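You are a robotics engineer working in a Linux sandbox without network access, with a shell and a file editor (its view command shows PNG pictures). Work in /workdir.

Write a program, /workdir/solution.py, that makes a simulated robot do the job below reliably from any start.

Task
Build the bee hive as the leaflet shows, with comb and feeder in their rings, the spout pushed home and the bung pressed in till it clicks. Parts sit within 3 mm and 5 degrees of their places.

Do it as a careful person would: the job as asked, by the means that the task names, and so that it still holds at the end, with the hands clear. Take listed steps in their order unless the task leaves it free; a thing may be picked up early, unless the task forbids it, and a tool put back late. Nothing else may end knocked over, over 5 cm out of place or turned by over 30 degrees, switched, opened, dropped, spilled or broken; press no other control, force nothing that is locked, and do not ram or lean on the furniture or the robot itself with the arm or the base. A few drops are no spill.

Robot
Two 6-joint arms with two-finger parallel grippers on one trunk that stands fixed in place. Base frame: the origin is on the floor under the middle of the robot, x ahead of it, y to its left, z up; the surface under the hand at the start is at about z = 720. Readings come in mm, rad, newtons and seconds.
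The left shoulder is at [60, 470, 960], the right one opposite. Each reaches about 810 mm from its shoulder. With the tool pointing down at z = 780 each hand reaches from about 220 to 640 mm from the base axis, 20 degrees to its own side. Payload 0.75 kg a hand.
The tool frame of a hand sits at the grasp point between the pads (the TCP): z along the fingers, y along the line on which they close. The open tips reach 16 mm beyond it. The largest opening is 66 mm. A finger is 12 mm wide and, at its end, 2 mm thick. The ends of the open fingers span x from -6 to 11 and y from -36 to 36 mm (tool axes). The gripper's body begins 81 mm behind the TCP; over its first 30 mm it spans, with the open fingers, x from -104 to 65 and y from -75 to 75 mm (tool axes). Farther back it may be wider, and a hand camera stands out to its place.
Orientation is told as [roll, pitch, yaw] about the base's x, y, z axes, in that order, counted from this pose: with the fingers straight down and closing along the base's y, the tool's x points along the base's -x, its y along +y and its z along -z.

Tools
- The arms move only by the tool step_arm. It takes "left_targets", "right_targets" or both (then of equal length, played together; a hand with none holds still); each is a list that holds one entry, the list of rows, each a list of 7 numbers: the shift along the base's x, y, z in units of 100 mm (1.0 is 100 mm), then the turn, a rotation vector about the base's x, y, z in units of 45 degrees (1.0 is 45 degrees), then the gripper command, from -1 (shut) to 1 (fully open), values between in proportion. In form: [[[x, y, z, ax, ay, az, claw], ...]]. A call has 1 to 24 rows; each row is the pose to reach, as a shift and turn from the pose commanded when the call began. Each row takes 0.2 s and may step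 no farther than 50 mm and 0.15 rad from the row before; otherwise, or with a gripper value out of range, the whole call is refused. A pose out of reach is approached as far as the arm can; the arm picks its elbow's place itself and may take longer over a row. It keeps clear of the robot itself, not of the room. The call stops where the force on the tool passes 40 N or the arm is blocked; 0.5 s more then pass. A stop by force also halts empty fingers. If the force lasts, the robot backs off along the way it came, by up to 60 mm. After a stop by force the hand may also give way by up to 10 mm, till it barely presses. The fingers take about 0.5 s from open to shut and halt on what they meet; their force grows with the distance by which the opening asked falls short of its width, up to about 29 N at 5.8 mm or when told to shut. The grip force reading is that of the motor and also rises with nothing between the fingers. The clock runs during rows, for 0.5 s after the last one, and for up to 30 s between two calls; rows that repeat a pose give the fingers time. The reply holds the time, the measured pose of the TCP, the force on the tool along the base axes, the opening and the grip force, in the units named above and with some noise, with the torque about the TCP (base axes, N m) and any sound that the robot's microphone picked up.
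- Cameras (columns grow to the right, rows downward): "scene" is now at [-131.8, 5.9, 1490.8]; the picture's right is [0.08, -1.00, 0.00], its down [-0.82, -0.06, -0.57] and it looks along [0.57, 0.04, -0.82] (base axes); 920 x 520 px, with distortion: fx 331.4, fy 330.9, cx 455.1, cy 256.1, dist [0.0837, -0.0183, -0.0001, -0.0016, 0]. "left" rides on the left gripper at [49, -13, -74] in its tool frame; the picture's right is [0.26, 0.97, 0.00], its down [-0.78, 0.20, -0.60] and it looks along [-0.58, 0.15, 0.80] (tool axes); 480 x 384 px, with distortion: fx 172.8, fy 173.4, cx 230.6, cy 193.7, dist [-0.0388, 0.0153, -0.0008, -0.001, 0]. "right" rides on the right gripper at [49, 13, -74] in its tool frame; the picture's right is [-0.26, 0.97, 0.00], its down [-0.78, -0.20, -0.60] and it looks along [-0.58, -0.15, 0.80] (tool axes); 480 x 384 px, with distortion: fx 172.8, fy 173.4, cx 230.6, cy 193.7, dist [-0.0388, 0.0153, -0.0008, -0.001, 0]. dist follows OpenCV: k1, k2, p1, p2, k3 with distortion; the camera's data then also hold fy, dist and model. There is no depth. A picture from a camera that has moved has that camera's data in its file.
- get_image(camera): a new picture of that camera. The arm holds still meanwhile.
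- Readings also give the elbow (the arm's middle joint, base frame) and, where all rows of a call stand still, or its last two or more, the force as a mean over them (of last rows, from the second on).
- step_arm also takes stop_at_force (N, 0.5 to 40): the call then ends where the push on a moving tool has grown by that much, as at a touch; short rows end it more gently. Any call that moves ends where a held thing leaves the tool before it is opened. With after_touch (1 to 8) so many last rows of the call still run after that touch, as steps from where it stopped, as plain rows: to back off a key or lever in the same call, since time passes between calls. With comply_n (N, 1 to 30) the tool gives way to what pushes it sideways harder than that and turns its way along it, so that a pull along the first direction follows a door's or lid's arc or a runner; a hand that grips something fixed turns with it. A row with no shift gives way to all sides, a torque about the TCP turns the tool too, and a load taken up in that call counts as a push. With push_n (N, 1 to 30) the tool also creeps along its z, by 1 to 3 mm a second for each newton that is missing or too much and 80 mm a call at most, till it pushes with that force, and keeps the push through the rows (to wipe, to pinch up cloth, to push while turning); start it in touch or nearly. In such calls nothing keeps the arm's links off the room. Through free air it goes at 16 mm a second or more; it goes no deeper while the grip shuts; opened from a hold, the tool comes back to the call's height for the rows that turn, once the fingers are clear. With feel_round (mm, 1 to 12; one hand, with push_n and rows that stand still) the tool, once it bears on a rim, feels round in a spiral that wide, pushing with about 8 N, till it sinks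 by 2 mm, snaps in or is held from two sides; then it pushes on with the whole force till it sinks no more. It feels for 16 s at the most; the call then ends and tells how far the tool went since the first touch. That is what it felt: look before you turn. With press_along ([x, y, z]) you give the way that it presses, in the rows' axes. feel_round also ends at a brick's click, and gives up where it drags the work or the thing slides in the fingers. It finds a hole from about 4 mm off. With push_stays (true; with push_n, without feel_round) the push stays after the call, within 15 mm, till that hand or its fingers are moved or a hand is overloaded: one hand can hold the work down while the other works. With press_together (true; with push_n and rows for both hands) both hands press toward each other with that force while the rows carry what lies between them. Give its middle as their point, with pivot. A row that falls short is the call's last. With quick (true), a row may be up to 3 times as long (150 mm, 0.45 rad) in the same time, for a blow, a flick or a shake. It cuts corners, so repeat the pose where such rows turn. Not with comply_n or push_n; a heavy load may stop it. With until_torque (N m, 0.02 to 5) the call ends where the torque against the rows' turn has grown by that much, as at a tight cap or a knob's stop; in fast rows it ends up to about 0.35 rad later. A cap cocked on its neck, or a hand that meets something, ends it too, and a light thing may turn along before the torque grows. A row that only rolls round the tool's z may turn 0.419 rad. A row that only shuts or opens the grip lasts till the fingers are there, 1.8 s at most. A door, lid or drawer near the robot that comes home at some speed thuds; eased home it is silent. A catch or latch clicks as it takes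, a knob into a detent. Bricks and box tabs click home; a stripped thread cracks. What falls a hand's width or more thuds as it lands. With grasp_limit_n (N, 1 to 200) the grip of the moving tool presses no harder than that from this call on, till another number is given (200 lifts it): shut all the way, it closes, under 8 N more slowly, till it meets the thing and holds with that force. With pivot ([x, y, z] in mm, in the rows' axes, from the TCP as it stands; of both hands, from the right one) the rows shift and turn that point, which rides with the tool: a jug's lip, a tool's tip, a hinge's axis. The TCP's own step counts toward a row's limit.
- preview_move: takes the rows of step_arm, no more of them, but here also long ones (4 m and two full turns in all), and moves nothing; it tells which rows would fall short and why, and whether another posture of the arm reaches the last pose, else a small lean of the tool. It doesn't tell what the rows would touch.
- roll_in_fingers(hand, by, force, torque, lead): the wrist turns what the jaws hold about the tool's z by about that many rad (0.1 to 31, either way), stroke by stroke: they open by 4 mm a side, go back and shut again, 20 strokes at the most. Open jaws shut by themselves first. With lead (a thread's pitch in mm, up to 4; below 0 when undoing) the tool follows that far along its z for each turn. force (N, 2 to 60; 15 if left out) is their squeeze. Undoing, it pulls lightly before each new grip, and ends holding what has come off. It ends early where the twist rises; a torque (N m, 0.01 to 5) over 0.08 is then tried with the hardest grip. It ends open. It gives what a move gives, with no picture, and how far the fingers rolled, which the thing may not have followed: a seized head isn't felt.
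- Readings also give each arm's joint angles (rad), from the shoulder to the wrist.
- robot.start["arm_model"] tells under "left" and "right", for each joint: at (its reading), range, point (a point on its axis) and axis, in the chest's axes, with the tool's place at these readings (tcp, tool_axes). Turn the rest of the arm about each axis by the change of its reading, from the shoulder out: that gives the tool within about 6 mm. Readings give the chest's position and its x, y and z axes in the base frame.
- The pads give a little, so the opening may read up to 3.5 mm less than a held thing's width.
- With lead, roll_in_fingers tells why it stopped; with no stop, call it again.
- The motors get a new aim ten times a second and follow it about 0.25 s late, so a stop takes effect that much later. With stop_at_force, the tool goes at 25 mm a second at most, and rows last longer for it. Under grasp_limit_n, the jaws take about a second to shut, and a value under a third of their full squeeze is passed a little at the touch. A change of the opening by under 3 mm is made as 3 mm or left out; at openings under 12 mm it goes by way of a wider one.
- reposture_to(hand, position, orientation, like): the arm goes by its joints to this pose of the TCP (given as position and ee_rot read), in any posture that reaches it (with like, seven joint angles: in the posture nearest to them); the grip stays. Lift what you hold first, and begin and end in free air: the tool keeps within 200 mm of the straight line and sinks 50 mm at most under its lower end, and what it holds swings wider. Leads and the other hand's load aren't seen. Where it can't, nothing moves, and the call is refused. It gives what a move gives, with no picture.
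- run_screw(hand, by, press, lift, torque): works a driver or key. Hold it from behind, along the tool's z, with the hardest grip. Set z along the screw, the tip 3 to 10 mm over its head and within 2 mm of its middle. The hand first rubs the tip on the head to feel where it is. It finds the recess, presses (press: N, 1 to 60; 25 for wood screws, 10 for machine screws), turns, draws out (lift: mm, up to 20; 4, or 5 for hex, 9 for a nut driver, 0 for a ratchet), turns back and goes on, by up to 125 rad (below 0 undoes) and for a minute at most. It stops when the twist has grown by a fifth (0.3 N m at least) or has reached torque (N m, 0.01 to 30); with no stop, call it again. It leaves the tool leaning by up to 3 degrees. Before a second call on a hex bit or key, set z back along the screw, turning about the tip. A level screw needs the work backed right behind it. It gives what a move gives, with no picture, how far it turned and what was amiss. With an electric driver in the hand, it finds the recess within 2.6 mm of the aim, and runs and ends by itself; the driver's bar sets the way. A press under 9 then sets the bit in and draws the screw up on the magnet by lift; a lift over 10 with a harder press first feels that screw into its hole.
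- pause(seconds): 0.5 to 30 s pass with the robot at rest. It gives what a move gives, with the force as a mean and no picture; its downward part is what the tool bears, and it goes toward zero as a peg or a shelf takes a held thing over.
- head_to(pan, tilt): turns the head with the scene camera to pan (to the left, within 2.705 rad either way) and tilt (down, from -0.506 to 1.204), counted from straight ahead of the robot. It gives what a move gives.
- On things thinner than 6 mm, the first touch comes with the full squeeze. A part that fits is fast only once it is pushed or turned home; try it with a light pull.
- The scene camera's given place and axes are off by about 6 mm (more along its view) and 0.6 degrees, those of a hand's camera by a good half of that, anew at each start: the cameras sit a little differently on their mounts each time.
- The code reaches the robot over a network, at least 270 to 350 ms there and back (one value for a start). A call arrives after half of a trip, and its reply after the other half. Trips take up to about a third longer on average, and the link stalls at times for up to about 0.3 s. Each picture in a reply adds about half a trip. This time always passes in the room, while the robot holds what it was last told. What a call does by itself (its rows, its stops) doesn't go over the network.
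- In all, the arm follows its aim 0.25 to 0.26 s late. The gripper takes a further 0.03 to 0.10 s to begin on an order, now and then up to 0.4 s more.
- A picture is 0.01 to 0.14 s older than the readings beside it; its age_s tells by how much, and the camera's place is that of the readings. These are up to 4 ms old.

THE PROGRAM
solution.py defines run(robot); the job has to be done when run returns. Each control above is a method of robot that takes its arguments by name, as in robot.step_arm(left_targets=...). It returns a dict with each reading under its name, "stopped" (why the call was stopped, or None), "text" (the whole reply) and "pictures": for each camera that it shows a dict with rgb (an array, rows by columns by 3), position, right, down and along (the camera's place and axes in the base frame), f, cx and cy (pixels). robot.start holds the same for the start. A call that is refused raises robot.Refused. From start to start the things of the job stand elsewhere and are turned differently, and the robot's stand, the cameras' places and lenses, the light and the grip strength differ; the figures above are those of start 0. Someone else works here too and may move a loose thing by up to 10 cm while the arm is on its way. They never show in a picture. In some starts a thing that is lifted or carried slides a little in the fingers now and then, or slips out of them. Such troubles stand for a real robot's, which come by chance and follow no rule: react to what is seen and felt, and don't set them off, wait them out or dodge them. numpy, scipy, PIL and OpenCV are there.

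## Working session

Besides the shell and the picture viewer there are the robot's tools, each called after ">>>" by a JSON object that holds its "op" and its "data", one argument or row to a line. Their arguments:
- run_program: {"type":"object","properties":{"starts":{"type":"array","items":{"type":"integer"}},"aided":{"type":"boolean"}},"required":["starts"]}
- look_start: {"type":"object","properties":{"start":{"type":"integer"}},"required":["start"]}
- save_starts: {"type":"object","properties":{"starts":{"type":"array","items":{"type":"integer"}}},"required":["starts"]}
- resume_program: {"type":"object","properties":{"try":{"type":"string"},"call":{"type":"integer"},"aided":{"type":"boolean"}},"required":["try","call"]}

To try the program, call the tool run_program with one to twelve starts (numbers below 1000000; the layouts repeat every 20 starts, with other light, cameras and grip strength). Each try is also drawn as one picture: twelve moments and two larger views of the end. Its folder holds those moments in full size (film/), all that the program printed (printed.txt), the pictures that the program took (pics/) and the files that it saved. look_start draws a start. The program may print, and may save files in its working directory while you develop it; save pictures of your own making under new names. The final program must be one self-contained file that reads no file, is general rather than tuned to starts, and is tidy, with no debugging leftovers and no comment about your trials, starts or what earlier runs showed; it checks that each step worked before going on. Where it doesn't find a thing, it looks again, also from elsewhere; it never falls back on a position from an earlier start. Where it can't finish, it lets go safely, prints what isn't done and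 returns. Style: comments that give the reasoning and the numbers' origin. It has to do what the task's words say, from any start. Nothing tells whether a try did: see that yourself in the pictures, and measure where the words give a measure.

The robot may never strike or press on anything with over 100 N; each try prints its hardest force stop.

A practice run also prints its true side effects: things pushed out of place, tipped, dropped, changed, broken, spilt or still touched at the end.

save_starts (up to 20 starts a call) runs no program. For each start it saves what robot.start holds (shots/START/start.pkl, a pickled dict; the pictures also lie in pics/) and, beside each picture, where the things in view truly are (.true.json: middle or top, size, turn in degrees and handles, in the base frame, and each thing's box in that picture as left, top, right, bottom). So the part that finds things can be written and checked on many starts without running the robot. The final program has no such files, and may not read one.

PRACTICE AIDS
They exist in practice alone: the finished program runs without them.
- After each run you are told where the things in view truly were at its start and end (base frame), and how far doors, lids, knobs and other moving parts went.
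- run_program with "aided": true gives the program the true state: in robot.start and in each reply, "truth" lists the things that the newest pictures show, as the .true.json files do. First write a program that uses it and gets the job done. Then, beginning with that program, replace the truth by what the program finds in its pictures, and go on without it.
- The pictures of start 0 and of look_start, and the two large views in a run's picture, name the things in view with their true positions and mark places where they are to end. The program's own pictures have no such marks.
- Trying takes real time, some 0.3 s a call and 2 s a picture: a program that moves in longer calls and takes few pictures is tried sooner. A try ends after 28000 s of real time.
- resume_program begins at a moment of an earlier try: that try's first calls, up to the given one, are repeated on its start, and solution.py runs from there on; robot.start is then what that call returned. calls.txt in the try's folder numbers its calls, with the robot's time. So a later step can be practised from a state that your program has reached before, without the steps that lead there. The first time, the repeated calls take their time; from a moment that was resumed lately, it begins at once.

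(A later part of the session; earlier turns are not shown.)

```bash
cd /workdir; cat dev/ed.py dev/t.py | head -60; cat dev/k8.py; cat dev/mock.py; grep -n -A12 "start 8\|^8" dev/o1 | head -40
```

```text
def sub(f,a,b,n=1):
    p='/workdir/'+(f if '/' in f else 'src/'+f); s=open(p).read(); assert s.count(a)>=1 and (n==0 or s.count(a)==n),(f,s.count(a),a[:60]); open(p,'w').write(s.replace(a,b))
def span(f,a,b,new):
    p='/workdir/'+(f if '/' in f else 'src/'+f); s=open(p).read(); i=s.index(a); j=s.index(b,i) if b else len(s); open(p,'w').write(s[:i]+new+s[j:])
from ed import *
span('f_rig.py',"                box(0, 1500, right - 35","        room += ","""                box(250, 1500, right - 35, -1500, 0, 900),          # the next table, with a mill's crank
                box(250, 1500, right - 130, -1500, 0, 1400),        # the mill
                box(250, 1500, left + 250, 1500, 0, 1100)]          # the counter
""")
import mock
from mock import *
old=Rig.travel
def tr(self,side,goal,*a):
    try: return old(self,side,goal,*a)
    except NoWay as e:
        print(e)
        for s in SIDES: print(s,self.world.pose(s)[:3,3].round(),self.world.pose(s)[:3,2],self.world.joints(s))
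        ob=self.obstacles(side); st=self.world.joints(side)
        print('ends',[self.clearance(side,[q],ob,66) for q in (st,goal)],'floor',self.world.pose('floor')[:3,3])
        print([round(self.clearance(side,[q],ob,66)) for q in sweep(side,st,goal,42)])
        for rise in (30,60,100): 
            up=straight(side,forward(side,st),raised(side,forward(side,st),rise),42); print(rise,up and [round(self.clearance(side,[q],ob,66)) for q in up+sweep(side,up[-1],goal,42)])
        raise
Rig.travel=tr
go(8)
from lib import *
import built,traceback
from scipy.spatial.transform import Rotation as Rot
def layout(s):
    st,W=shot(s)
    for c in ('left','right'):
        for n,T in true_poses(json.load(open(f'/workdir/shots/{s}/pics/000_{c}.true.json'))['things']).items():
            if n not in W and 'yellow' not in n: W[n]=T
    for n in W:
        if 'frame' in n or n=='lid': W[n][2,3]=np.clip(W[n][2,3],720,728)
    return st,W
class Fake:
    class Refused(Exception): pass
    def __init__(s,st): s.start=st; s.T={h:read_pose(st,h) for h in SIDES}; s.o={h:66. for h in SIDES}; s.t=0; s.n=0; s.width=10; s.pics=0; s.low=1e9
    def rep(s):
        r=dict(stopped=None,text='',heard='snap',t=s.t); s.n+=1
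        for h in SIDES:
            r[h+'_position']=s.T[h][:3,3]; r[h+'_ee_rot']=Rot.from_matrix((s.T[h]@inv(DOWN))[:3,:3]).as_euler('xyz'); r[h+'_opening']=s.o[h]
            q=inverse(h,s.T[h]); r[h+'_joint angles']=np.insert(q,2,0); r[h+'_wrist_force']=r[h+'_mean force']=np.zeros(3); r[h+'_gripper_force']=0
        return r
    def head_to(s,**k): return s.rep()
    def pause(s,**k): return s.rep()
    def step_arm(s,**k):
        for h in SIDES:
            rows=k.get(h+'_targets')
            if rows:
                A=s.T[h]; last=A; assert len(rows[0])<=24
                for r in rows[0]:
                    T=pose(rot(np.array(r[3:6])*45*DEG)@A[:3,:3],A[:3,3]+100*np.array(r[:3])); x=twist(inv(last)@T); assert norm(x[:3])<50 and norm(x[3:])<.15,x; last=T; s.t+=.2
                    assert -1<=r[6]<=1
                s.T[h]=last; o=(r[6]+1)*33; s.o[h]=s.width if o==0 else o; s.t+=.8
        return s.rep()
class Pic:
    def __init__(s,c): s.camera=c
class Si:
    def match(s,*a): return (1,None)
    def edges(s,*a): return ([0]*30,1)
def go(s,verbose=False):
    st,W=layout(s)
    if len(W)<12: print(s,'incomplete',set(SHAPES)-set(W))
    Rig.slack=lambda r,s,q:(np.zeros(6),np.full(6,1e-9)); bot=Fake(st)
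    def pic(self,c): bot.pics+=1; return Pic(c)
    Rig.picture=pic; World.track=lambda *a:True; World.sight=lambda *a:Si(); World.stand=lambda *a:True
    job=Job(bot); job.world.put('scene camera',None,np.eye(4),spread(1,1))
    for n,T in W.items(): job.world.put(n,None,T,spread(1,1))
    job.world.search=lambda *a,**k:[]
    def reach(side,name,G,*a,**k):
        bot.width=46 if name=='blue frame' and job.world.parent[name] else 0 if job.world.parent[name] else grasps(name)[1]; out.append('%s:%s%d'%(name[:3] if 'yel' not in name else 'yel',side[0],np.degrees(np.arccos(min(1,-(job.world.pose(name)@G)[2,2]))).round())); return Job.reach(job,side,name,G,*a,**k)
    job.start_spout=lambda side:job.slide(side,job.tool_at('spout',14))
    job.start_bung=lambda side:job.slide(side,job.tool_at('bung',4))
    job.reach=reach; out=[]; t0=time.time()
    extra(job,bot)
    for i,(_,step) in enumerate(job.steps()):
        nm=getattr(step,'args',[None])[0]
        if nm in SHAPES and nm not in W: job.world.put(nm,*SEATS[nm],spread(1,1)); job.built.append(nm); continue
        for n in SEATS:
            if n not in W: job.inspected.add(n)
        try: job.overview(); step()
        except Exception as e:
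            out.append('FAIL %s %s'%(i,e if isinstance(e,Setback) and not verbose else traceback.format_exc()[-900:])); break
        if i==0: job.world.P*=1e-3
    print(s,'cpu %.0f sim %.0f calls %d pics %d'%(time.time()-t0,bot.t,bot.n,bot.pics),' '.join(out),flush=True)
def extra(job,bot): pass
if __name__=='__main__':
    for s in map(int,sys.argv[1:]): go(s,len(sys.argv)==2)
9:8 cpu 23 sim 543 calls 198 pics 103 bun:r0 flo:r10 com:l30 blu:l30 spo:l0 spo:l10 blu:r0 gre:l30 yel:r0 yel:r0 fee:r40 fee:r0 lid:r10 bun:r10 lid:r10 FAIL 11 no clear way for the left arm
10-9 cpu 20 sim 545 calls 201 pics 104 fee:r0 flo:l40 flo:r10 com:l20 blu:l0 spo:l0 spo:l10 blu:l10 gre:l20 yel:r0 yel:r0 fee:r20 lid:r20 bun:r20 lid:r20
```

```bash
cd /workdir; cat src/a_geom.py src/d_arm.py
```

```text
"""Builds the bee hive of the leaflet with two soft arms and three cameras.

The arms' readings are off by millimetres and degrees, while the pegs and holes
leave about a millimetre. So the program keeps one running estimate (a Kalman
filter) of the arms' errors, the cameras' mounts and every part's pose, and
feeds it by fitting the parts' known edges to the pictures. One hand carries a
part while the other hand's camera watches the joint from the side.

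Lengths are in mm. A pose is a 4 x 4 matrix, a twist is (shift, rotation vector).
"""
import contextlib
import copy
import functools
import itertools

import cv2
import numpy as np
from numpy.lib.stride_tricks import sliding_window_view

DEG = np.pi / 180
X, Y, Z = np.eye(3)
TABLE_Z = 720.0
SIDES = ('left', 'right')


class Setback(Exception):
    """A step went wrong in a way that another attempt may mend."""


class NoWay(Setback):
    """An arm has no clear way. It has not moved."""


# ---------------------------------------------------------------- geometry

def first(items):
    return items[0]


def norm(v):
    return np.sqrt(np.einsum('...i,...i', v, v, dtype=float))


def unit(v):
    return v / (norm(v)[..., None] + 1e-12)


def rot(vector):
    return cv2.Rodrigues(np.asarray(vector, float))[0]


def rotvec(R):
    return cv2.Rodrigues(np.ascontiguousarray(R))[0].ravel()


def pose(R=np.eye(3), p=0):
    T = np.eye(4)
    T[:3, :3], T[:3, 3] = R, p
    return T


def shift(x, y, z):
    return pose(p=(x, y, z))


def turn(axis, degrees):
    return pose(rot(axis * degrees * DEG))


def inv(T):
    return pose(T[:3, :3].T, -T[:3, :3].T @ T[:3, 3])


def apply(T, points):
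    return points @ T[:3, :3].T + T[:3, 3]


def nudge(x):
    return pose(rot(x[3:]), x[:3])


def twist(T):
    return np.r_[T[:3, 3], rotvec(T[:3, :3])]


def adjoint(T):
    """Carries a twist from the frame T into the frame that T is given in."""
    A = np.zeros((6, 6))
    A[:3, :3] = A[3:, 3:] = T[:3, :3]
    A[:3, 3:] = np.cross(T[:3, 3], T[:3, :3].T).T
    return A


def between(A, B, share):
    return A @ nudge(twist(inv(A) @ B) * share)


def aligning(a, b):
    """The least rotation that turns the direction a into b."""
    axis = np.cross(a, b)
    return rot(unit(axis) * np.arctan2(norm(axis), a @ b))


def heading(v):
    return np.arctan2(v[1], v[0]) / DEG


def wrap(degrees):
    return (degrees + 180) % 360 - 180


def spread(mm, degrees, frame=np.eye(4)):
    """Covariance of a twist from its standard deviations along and about a frame's axes."""
    root = adjoint(frame) * np.r_[np.ones(3) * mm, np.ones(3) * degrees * DEG]
    return root @ root.T


def box(x0, x1, y0, y1, z0, z1):
    return [(x0 + x1) / 2, (y0 + y1) / 2, (z0 + z1) / 2,
            abs(x1 - x0) / 2, abs(y1 - y0) / 2, abs(z1 - z0) / 2, 0]


def post(x, y, r, z0, z1):
    return [x, y, (z0 + z1) / 2, r, r, (z1 - z0) / 2, 1]


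class Solids:
    """Boxes and cylinders, given as pairs of a pose and a list of box() or post()."""

    def __init__(self, groups):
        rows = np.array([row for _, group in groups for row in group], float)
        poses = np.array([T for T, group in groups for _ in group])
        self.axes, self.half, self.round = poses[:, :3, :3], rows[:, 3:6], rows[:, 6:] > 0
        self.centre = poses[:, :3, 3] + np.einsum('mij,mj->mi', self.axes, rows[:, :3])
        self.size = norm(self.half)

    def distance(self, points, far=70.0):
        """Distance of each point from the nearest solid, below 0 inside, far at most."""
        middle = points.mean(0)
        near = norm(self.centre - middle) < self.size + norm(points - middle).max() + far
        local = np.abs((points - self.centre[near, None]) @ self.axes[near])
        radial = np.hypot(local[..., 0], local[..., 1])
        local[..., 0] = np.where(self.round[near], radial, local[..., 0])
        local[..., 1] *= ~self.round[near]
        out = local - self.half[near, None]
        return (norm(np.maximum(out, 0)) + np.minimum(out.max(2), 0)).min(0, initial=far)

    def hide(self, points, eye):
        """Which of the points are hidden from the eye."""
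        middle = points.sum(0) / max(len(points), 1)
        way = eye - middle
        foot = middle + np.clip((self.centre - middle) @ way / (way @ way), 0, 1)[:, None] * way
        near = norm(self.centre - foot) < self.size + norm(points - middle).max(initial=0)
        start = (points - self.centre[near, None]) @ self.axes[near]
        ray = (eye - points) @ self.axes[near] + 1e-9
        half = self.half[near, None] - 0.4      # so that a solid doesn't hide its own edges
        t1, t2 = (-half - start) / ray, (half - start) / ray
        (x, y, _), (u, v, _) = start.T, ray.T
        a, b = u * u + v * v, x * u + y * v
        root = np.sqrt(np.maximum(b * b - a * (x * x + y * y - half.T[0] ** 2), 0))
        root[:, ~self.round[near, 0]] = np.inf
        enter = functools.reduce(np.maximum, np.minimum(t1, t2).T, (-b - root) / a)
        leave = functools.reduce(np.minimum, np.maximum(t1, t2).T, (-b + root) / a)
        return ((leave > enter) & (leave > 0) & (leave < 1)).any(1)


# ---------------------------------------------------------------- the arms
# Link lengths and joint ranges are those of robot.start['arm_model'].

SHOULDER = {'left': np.array([60.0, 470, 960]), 'right': np.array([60.0, -470, 960])}
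MIRROR = {'left': -1, 'right': 1}       # the left arm counts joints 1, 4 and 6 the other way
UPPER_ARM, FOREARM, WRIST_TO_TCP = np.array([60.0, 0, 300]), 300.0, 199.8
JOINT_RANGE = np.array([[-3.05, -1.81, 0.03, -3.05, -1.83, -3.05],
                        [3.05, 1.22, 3.10, 3.05, 2.19, 3.05]])
DOWN = turn(Y, 180)                     # the tool's pose at roll = pitch = yaw = 0
# A finger's half width and thickness along the tool's z; its middle is at x = 3.
FINGER = np.array([[-75, 23, 26], [-45, 30, 26], [-20, 17, 19], [0, 10, 8.5], [16, 5.2, 2]])
FULL_OPENING = 66.0
PAD = shift(3, 0, 8)                    # midway between the spots with which the fingers hold
GRIPPER = [box(-22, 26, -75, 75, -103, -72),        # the fingers' rail
           box(26, 60, -36, 36, -100, -73),         # the camera
           box(-104, -22, -40, 40, -150, -100),     # the housing
           box(-40, 45, -45, 45, -200, -100)]       # motor and wrist


def links(side, q):
    """Points on the six joints' axes, these axes, and the tool's pose."""
    sign = MIRROR[side]
    A = rot(Z * sign * q[0])
    B = A @ rot(Y * q[1])
    C = B @ rot(Y * q[2])
    D = C @ rot(Z * sign * q[3])
    R = D @ rot(Y * q[4]) @ rot(Z * sign * q[5])
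    shoulder = SHOULDER[side]
    elbow = shoulder + B @ UPPER_ARM
    wrist = elbow + C[:, 2] * FOREARM
    return (np.array([shoulder, shoulder, elbow, wrist, wrist, wrist]),
            np.array([sign * Z, A[:, 1], A[:, 1], sign * C[:, 2], D[:, 1], sign * R[:, 2]]),
            pose(R, wrist + R[:, 2] * WRIST_TO_TCP))


def forward(side, q):
    return links(side, q)[2]


def jacobian(side, q, point=0 * Z):
    """The twist about a point, in base axes, that each joint gives the tool."""
    points, axes, _ = links(side, q)
    return np.c_[np.cross(axes, point - points), axes].T


def inverse(side, T):
    """Joint angles with the elbow up and the wrist bent forward, or None."""
    wrist = T[:3, 3] - T[:3, 2] * WRIST_TO_TCP - SHOULDER[side]
    a, b, c = norm(UPPER_ARM), FOREARM, norm(wrist)
    if not 50 < c < a + b:
        return None
    azimuth = np.arctan2(wrist[1], wrist[0])
    zenith = np.arccos(wrist[2] / c)
    upper = zenith - np.arccos((a * a + c * c - b * b) / (2 * a * c))
    upper -= np.arctan2(UPPER_ARM[0], UPPER_ARM[2])
    fore = zenith + np.arccos((b * b + c * c - a * a) / (2 * b * c))
    M = (rot(Z * azimuth) @ rot(Y * fore)).T @ T[:3, :3]
    sign = MIRROR[side]
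    return np.array([sign * azimuth, upper, fore - upper, sign * np.arctan2(M[1, 2], M[0, 2]),
                     np.arccos(np.clip(M[2, 2], -1, 1)), sign * np.arctan2(M[2, 1], -M[2, 0])])


def finger_size(z):
    return np.interp(z, FINGER[:, 0], FINGER[:, 1]), np.interp(z, FINGER[:, 0], FINGER[:, 2])


def arm_solids(side, q, opening, margin=0):
    """The arm as groups for Solids; the links are cylinders of 45 mm radius."""
    points, _, tool = links(side, q)
    hand = list(GRIPPER)
    cuts = (16, 8, 0, -10, -20, -45, -75)
    for z1, z0 in zip(cuts, cuts[1:]):
        width, thickness = np.maximum(finger_size(z0), finger_size(z1))
        hand += [box(PAD[0, 3] - width - margin, PAD[0, 3] + width + margin,
                     s * (opening / 2 - margin), s * (opening / 2 + thickness + margin),
                     z0, z1 + margin) for s in (-1, 1)]
    return [(tool, hand)] + [(pose(aligning(Z, b - a), a), [post(0, 0, 45, -30, norm(b - a) + 30)])
                             for a, b in (points[1:3], points[2:4])]


def hand_points(opening):
    """Points on the hand's skin in the tool's frame, and the extra room each needs."""
    fingers = []
    for z in (16, 10, 3, -5, -14, -24, -34, -45, -58, -70):
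        width, thickness = finger_size(z)
        fingers += [(PAD[0, 3] + x * width, s * (opening / 2 + y * thickness), z) for s in (-1, 1)
                    for x, y in ((-1, 0), (0, 0), (1, 0), (-0.6, 1), (0.6, 1))]
    body = np.vstack([box_edges(solid, 16)[:, :3] for solid in GRIPPER])
    return np.vstack([fingers, body]), np.r_[np.zeros(len(fingers)), np.full(len(body), 5.0)]
```

```bash
cd /workdir; cat src/c_vision.py
```

```text
# ---------------------------------------------------------------- pictures

DIRECTIONS = 12     # edge directions are told apart in steps of 15 degrees
BORDER = 60         # px of empty margin round the evidence maps


class Picture:
    """A camera's picture and the evidence of edges and colours in it."""

    def __init__(self, camera, data):
        self.camera = camera
        self.rgb = np.asarray(data['rgb'], np.float32)
        self.size = np.array(self.rgb.shape[1::-1])
        self.K = np.array([[data['f'], 0, data['cx']], [0, data['fy'], data['cy']], [0, 0, 1]])
        self.dist = np.array(data['dist'], float)
        u, _, v = np.linalg.svd(np.array([data['right'], data['down'], data['along']]).T)
        self.told = pose(u @ v, data['position'])
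        self.maps = None

    def pixels(self, points):
        """Projects points of the camera's frame; those behind it land far outside."""
        xy = points[..., :2] / np.maximum(points[..., 2:], 1e-3)
        x, y = xy[..., 0], xy[..., 1]
        r2 = np.minimum(x * x + y * y, 3)
        k1, k2, p1, p2 = self.dist[:4]
        gain = 1 + k1 * r2 + k2 * r2 * r2
        bent = np.stack([x * gain + 2 * p1 * x * y + p2 * (r2 + 2 * x * x),
                         y * gain + 2 * p2 * x * y + p1 * (r2 + 2 * y * y)], -1)
        return bent * self.K.diagonal()[:2] + self.K[:2, 2]

    def ray(self, uv):
        xy = cv2.undistortPoints(np.reshape(uv, (1, 1, 2)).astype(float), self.K, self.dist)
        return unit(np.r_[xy.ravel(), 1])

    def within(self, uv):
        return ((uv > 3) & (uv < self.size - 4)).all(-1)

    def sample(self, uv):
        uv = uv.astype(np.float32)
        return cv2.remap(self.rgb, uv[..., 0], uv[..., 1], cv2.INTER_CUBIC,
                         borderMode=cv2.BORDER_REPLICATE)

    def shades(self):
        """Hue, saturation and brightness of each pixel, balanced on the table."""
        log = np.log(cv2.GaussianBlur(self.rgb, (0, 0), 0.6) + 10)
        tints = np.dstack([log[..., 1] - log[..., 0], log[..., 2] - log[..., 0], log.mean(2)])
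        table = grid(range(300, 720, 10), range(-600, 600, 10), [TABLE_Z])
        uv = self.pixels(apply(inv(self.told), table))
        u, v = uv[self.within(uv)].astype(int).T
        offsets, cast = tints[v, u] - TABLE_TINT, np.zeros(3)
        for _ in range(8):      # mean shift to the commonest tint near the table's
            weight = np.exp(-0.5 * (((offsets - cast) / (0.07, 0.15, 0.3)) ** 2).sum(1))
            cast = weight @ offsets / (weight.sum() + 5)
        a, b, brightness = np.moveaxis(tints - np.float32(cast), 2, 0)
        return np.degrees(np.arctan2(b, a)), np.hypot(a, b), brightness

    def prepare(self):
        """One map of 0 to 1 for each edge direction, then one for each colour."""
        log = cv2.GaussianBlur(np.log(self.rgb + 12), (0, 0), 0.9)
        gx, gy = cv2.Sobel(log, -1, 1, 0) / 8, cv2.Sobel(log, -1, 0, 1) / 8
        xx, xy, yy = (gx * gx).sum(2), (gx * gy).sum(2), (gy * gy).sum(2)
        maps = []
        for a in np.arange(DIRECTIONS) * np.pi / DIRECTIONS:
            c, s = float(np.cos(a)), float(np.sin(a))
            across = np.maximum(xx * c * c + 2 * xy * c * s + yy * s * s, 0)
            edge = np.maximum(np.sqrt(across) - 1.5 * np.sqrt(np.abs(xx + yy - across)), 0)
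            maps.append(cv2.GaussianBlur(edge / (edge + 0.05), (0, 0), 0.9))
        shades = self.shades()
        for mean, scatter in COLOURS.values():
            off = sum(((shade - m) / s) ** 2 for shade, m, s in zip(shades, mean, scatter))
            maps.append(1 / (1 + (off / 6) ** 2))
        self.maps = np.pad(np.array(maps), ((0, 0), (BORDER, BORDER), (BORDER, BORDER)))

    def edge_offsets(self, uv, normal, reach):
        """How far along each normal the likeliest edge lies, and its weight."""
        steps = np.arange(-reach - 1, reach + 1.01, 0.5)
        across = uv[:, None] + steps[:, None] * normal[:, None]
        along = (normal[:, ::-1] * (1, -1))[:, None]
        profile = sum(self.sample(across + k * along) for k in (-1, 0, 1)) / 3
        slope, steps = norm(profile[:, 2:] - profile[:, :-2]), steps[2:-2]
        before, middle, after = slope[:, :-2], slope[:, 1:-1], slope[:, 2:]
        peaks = (middle >= before) & (middle > after) & (middle > 3)    # 3: the grain
        merit = peaks * np.sqrt(middle) * np.exp(-(steps / reach) ** 2)
        best = np.arange(len(uv)), merit.argmax(1)
        a, b, c = before[best], middle[best], after[best]
        offset = steps[best[1]] + 0.25 * (a - c) / np.minimum(a - 2 * b + c, -1e-6)
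        return np.where(peaks[best], offset, 0), peaks[best] * b / (b + 8)


class Sight:
    """One shape in one picture. Poses are the part's, in the camera's frame."""

    def __init__(self, picture, shape, blockers):
        self.picture, self.shape, self.blockers = picture, shape, blockers

    def shows(self, T, points):
        seen = apply(T, points)
        return self.picture.within(self.picture.pixels(seen)) & ~self.blockers.hide(seen, 0 * Z)

    def edges(self, T):
        """The edges in view, and their share of those that the part turns to us."""
        rows = self.shape.outline(inv(T)[:3, 3])
        shown = self.shows(T, rows[:, :3])
        return rows[shown], shown.mean() if len(rows) else 0

    def project(self, T, rows):
        uv = self.picture.pixels(apply(T, rows[:, :3]))
        along = unit(self.picture.pixels(apply(T, rows[:, :3] + 0.2 * rows[:, 3:])) - uv)
        return uv, along[:, ::-1] * (-1, 1)

    def evidence(self, T, reach):
        """Mean edge and colour evidence for all shifts of up to reach px."""
        shape, picture = self.shape, self.picture
        windows = sliding_window_view(picture.maps, (2 * reach + 1,) * 2, (1, 2))

        def total(channel, uv, weight):
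            u, v = (np.round(uv).astype(int) + BORDER - reach).T
            return np.tensordot(np.float32(weight), windows[channel, v, u], 1)

        rows, share = self.edges(T)
        uv, normal = self.project(T, rows)
        direction = np.round(np.arctan2(normal[:, 1], normal[:, 0]) / np.pi * DIRECTIONS)
        # A few edges would match anything, so over half hidden counts against a pose.
        edge = total(direction.astype(int) % DIRECTIONS, uv,
                     np.full(len(uv), min(1, 2 * share) / max(len(uv), 1)))
        eye, points = inv(T)[:3, 3], shape.spots[:, :3]
        facing = (unit(eye - points) * shape.spots[:, 3:]).sum(1) - 0.15
        shown = (facing > 0) & self.shows(T, points) & ~shape.body.hide(points, eye)
        # Each colour that should show has to be there, hence the geometric mean.
        colours = []
        for index in np.unique(shape.spot_colours):
            these = shown & (shape.spot_colours == index)
            if facing[these].sum() > 1:
                colours.append(total(DIRECTIONS + index, picture.pixels(apply(T, points[these])),
                                     facing[these] / facing[these].sum()))
        return edge, np.prod(colours, 0) ** (1 / len(colours)) if colours else 0 * edge

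    def match(self, T, reach):
        """The best shift of the pose across the picture, as (score, pose)."""
        edge, colour = self.evidence(T, reach)
        score = edge * (0.1 + colour)
        v, u = np.unravel_index(score.argmax(), score.shape)
        centre = apply(T, self.shape.centre)
        there = self.picture.ray(self.picture.pixels(centre) + (u - reach, v - reach))
        return score[v, u], pose(aligning(centre, there)) @ T

    def support(self, T):
        """Edges that are found speak for a pose, edges that are missing against it."""
        return (self.evidence(T, 1)[0].max() - 0.25) * len(self.edges(T)[0])

    def hunt(self, T, doubt, reach):
        """The likeliest few poses within the doubt: random tries, ever closer round the best."""
        root, rng = np.linalg.cholesky(doubt), np.random.default_rng(0)
        centre, best = self.shape.centre, [T]
        for scale, reach in ((1, reach), (0.8, min(reach, 10)), (0.5, 5), (0.3, 3))[:2 + 2 * (reach > 8)]:
            tries = list(best)
            for seed in itertools.islice(itertools.cycle(best), 28):
                U = seed @ nudge(scale * root @ rng.standard_normal(6))
                tries.append(pose(aligning(apply(U, centre), apply(seed, centre))) @ U)
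            best = [U for _, U in sorted((self.match(U, reach) for U in tries), key=first)[-4:]]
        return best

    def fit(self, T, doubt, reaches=(4, 3, 2, 1.5, 1.5)):
        """Fits the edges, starting at T; doubt is the covariance that ties the fit to T.

        Gives the pose, the information that the edges alone hold about a twist
        of it (matrix and vector), and the share of the edges that were met.
        """
        start, tie = T, np.linalg.inv(doubt)
        for reach in reaches:
            rows, _ = self.edges(T)
            if len(rows) < 12:
                return T, np.zeros((6, 6)), np.zeros(6), 0
            points = rows[:, :3]
            uv, normal = self.project(T, rows)
            offset, strength = self.picture.edge_offsets(uv, normal, reach)
            slope = np.stack([((self.picture.pixels(apply(T, points + 0.1 * e)) - uv) * normal).sum(1)
                              for e in np.eye(3)], 1) / 0.1
            J = np.c_[slope, np.cross(points, slope)]
            J[:, 5] *= not self.shape.round
            back, x = twist(inv(T) @ start), np.zeros(6)
            for _ in range(4):
                # Neighbouring points err alike: all count as 30 points of 0.3 px.
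                met = strength / (1 + ((offset - J @ x) / (0.35 * reach)) ** 2) ** 2
                weighted = J.T * met * min(1, 30 / len(rows)) / 0.3 ** 2
                x = np.linalg.solve(weighted @ J + tie, weighted @ offset + tie @ back)
            T = T @ nudge(x)
        return T, weighted @ J, weighted @ (offset - J @ x), met.mean()
```

```bash
cd /workdir/dev; cat > t.py <<'EOF'
from ed import *
span('f_rig.py',"    def park(self, side):","    def viewpoint(",'''    def park(self, side):
        """Takes an arm to its waiting place, after the other one if that bars the way."""
        if distance_apart(self.world.pose(side), PARK[side]) > 60:
            try:
                self.travel(side, inverse(side, PARK[side]))
            except NoWay:
                for hand in (other_side(side), side):
                    self.travel(hand, inverse(hand, PARK[hand]))

''')
EOF
python3 t.py; cat lib.py | head -30; python3 k8.py 2>&1 | tail -20
```

```text
import glob,pickle,json,os,sys,time
src=''.join(open(f).read() for f in sorted(glob.glob('/workdir/src/[a-z]_*.py')))
open('/workdir/dev/built.py','w').write(src)
from built import *
from show import grid as montage
np.set_printoptions(precision=2,suppress=True,linewidth=170)
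NAMES={'hive lid':'lid','blue brood frame':'blue frame','green riser frame':'green frame','yellow honey frame':'first yellow frame','hive floor':'floor','brood board':'first board','honey board':'second board','wax comb':'comb','orange feeder':'feeder','entrance spout':'spout','cork bung':'bung'}
def true_poses(things):
    out={}
    for t in things:
        n=NAMES.get(t['name'])
        if n is None: continue
        if n in out: n='second yellow frame'
        T=pose(p=t['centre'])@turn(Z,t['yaw'])
        if n=='spout': T=T@turn(X,90)@turn(Z,90)@shift(0,0,-22)
        else: T=T@shift(0,15 if n=='floor' else 0,-t['size'][2]/2)
        out[n]=T
    return out
def shot(s):
    st=pickle.load(open(f'/workdir/shots/{s}/start.pkl','rb'))
    return st,true_poses(json.load(open(f'/workdir/shots/{s}/pics/000_scene.true.json'))['things'])
def overlay(pic,items,s=2,im=None):
    im=cv2.resize(pic.rgb[:,:,::-1].astype(np.uint8),None,fx=s,fy=s,interpolation=cv2.INTER_CUBIC) if im is None else im
    for sight,T in items:
        for u in pic.pixels(apply(T,sight.edges(T)[0][:,:3])): cv2.circle(im,tuple(int(round(a*8)) for a in (u+.5)*s-.5),6,(0,255,0),-1,cv2.LINE_AA,3)
    return im
def read_pose(rep,side):
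    r,p,y=rep[side+'_ee_rot']; return pose(rot(Z*y)@rot(Y*p)@rot(X*r),rep[side+'_position'])@DOWN
def world_of(st):
    w=World()
no clear way for the left arm
left [ 295.  -89. 1004.] [ 0.91 -0.07 -0.42] [ 1.47  0.77  0.96 -1.16  1.35 -0.62]
right [ 410.  -99. 1006.] [ 0.13 -0.11 -0.98] [ 0.88  0.56  0.94 -0.18  1.64 -1.57]
ends [np.float64(33.65494050281844), np.float64(65.0)] floor [ 413.79 -101.94  719.04]
[3, -26, -30, -29, -17, -29, -20, 6, 40, 65, 65, 65, 65, 65, 65, 65, 65, 65, 65, 65, 65, 65, 65]
30 [30, -6, -23, -26, -25, -27, -20, -11, 4, 38, 65, 65, 65, 65, 65, 65, 65, 65, 65, 65, 65, 65, 65, 65]
60 [30, 23, -13, -24, -21, -13, -29, -21, -9, 17, 53, 65, 65, 65, 65, 65, 65, 65, 65, 65, 65, 65, 65, 65]
100 [29, 19, 3, -20, -19, -6, -1, -16, -12, 0, 32, 64, 65, 65, 65, 65, 65, 65, 65, 65, 65, 65, 65, 65, 65]
8 cpu 24 sim 570 calls 208 pics 105 bun:r0 flo:r10 com:l30 blu:l30 spo:l0 spo:l10 blu:r0 gre:l30 yel:r0 yel:r0 fee:r40 fee:r0 lid:r10 bun:r10 lid:r10
```

```bash
cd /workdir/dev; python3 mk.py; cp -r ../src ../src_025; python3 -c "import ast;ast.parse(open('/workdir/solution.py').read())"
```

```text
(no output)
```

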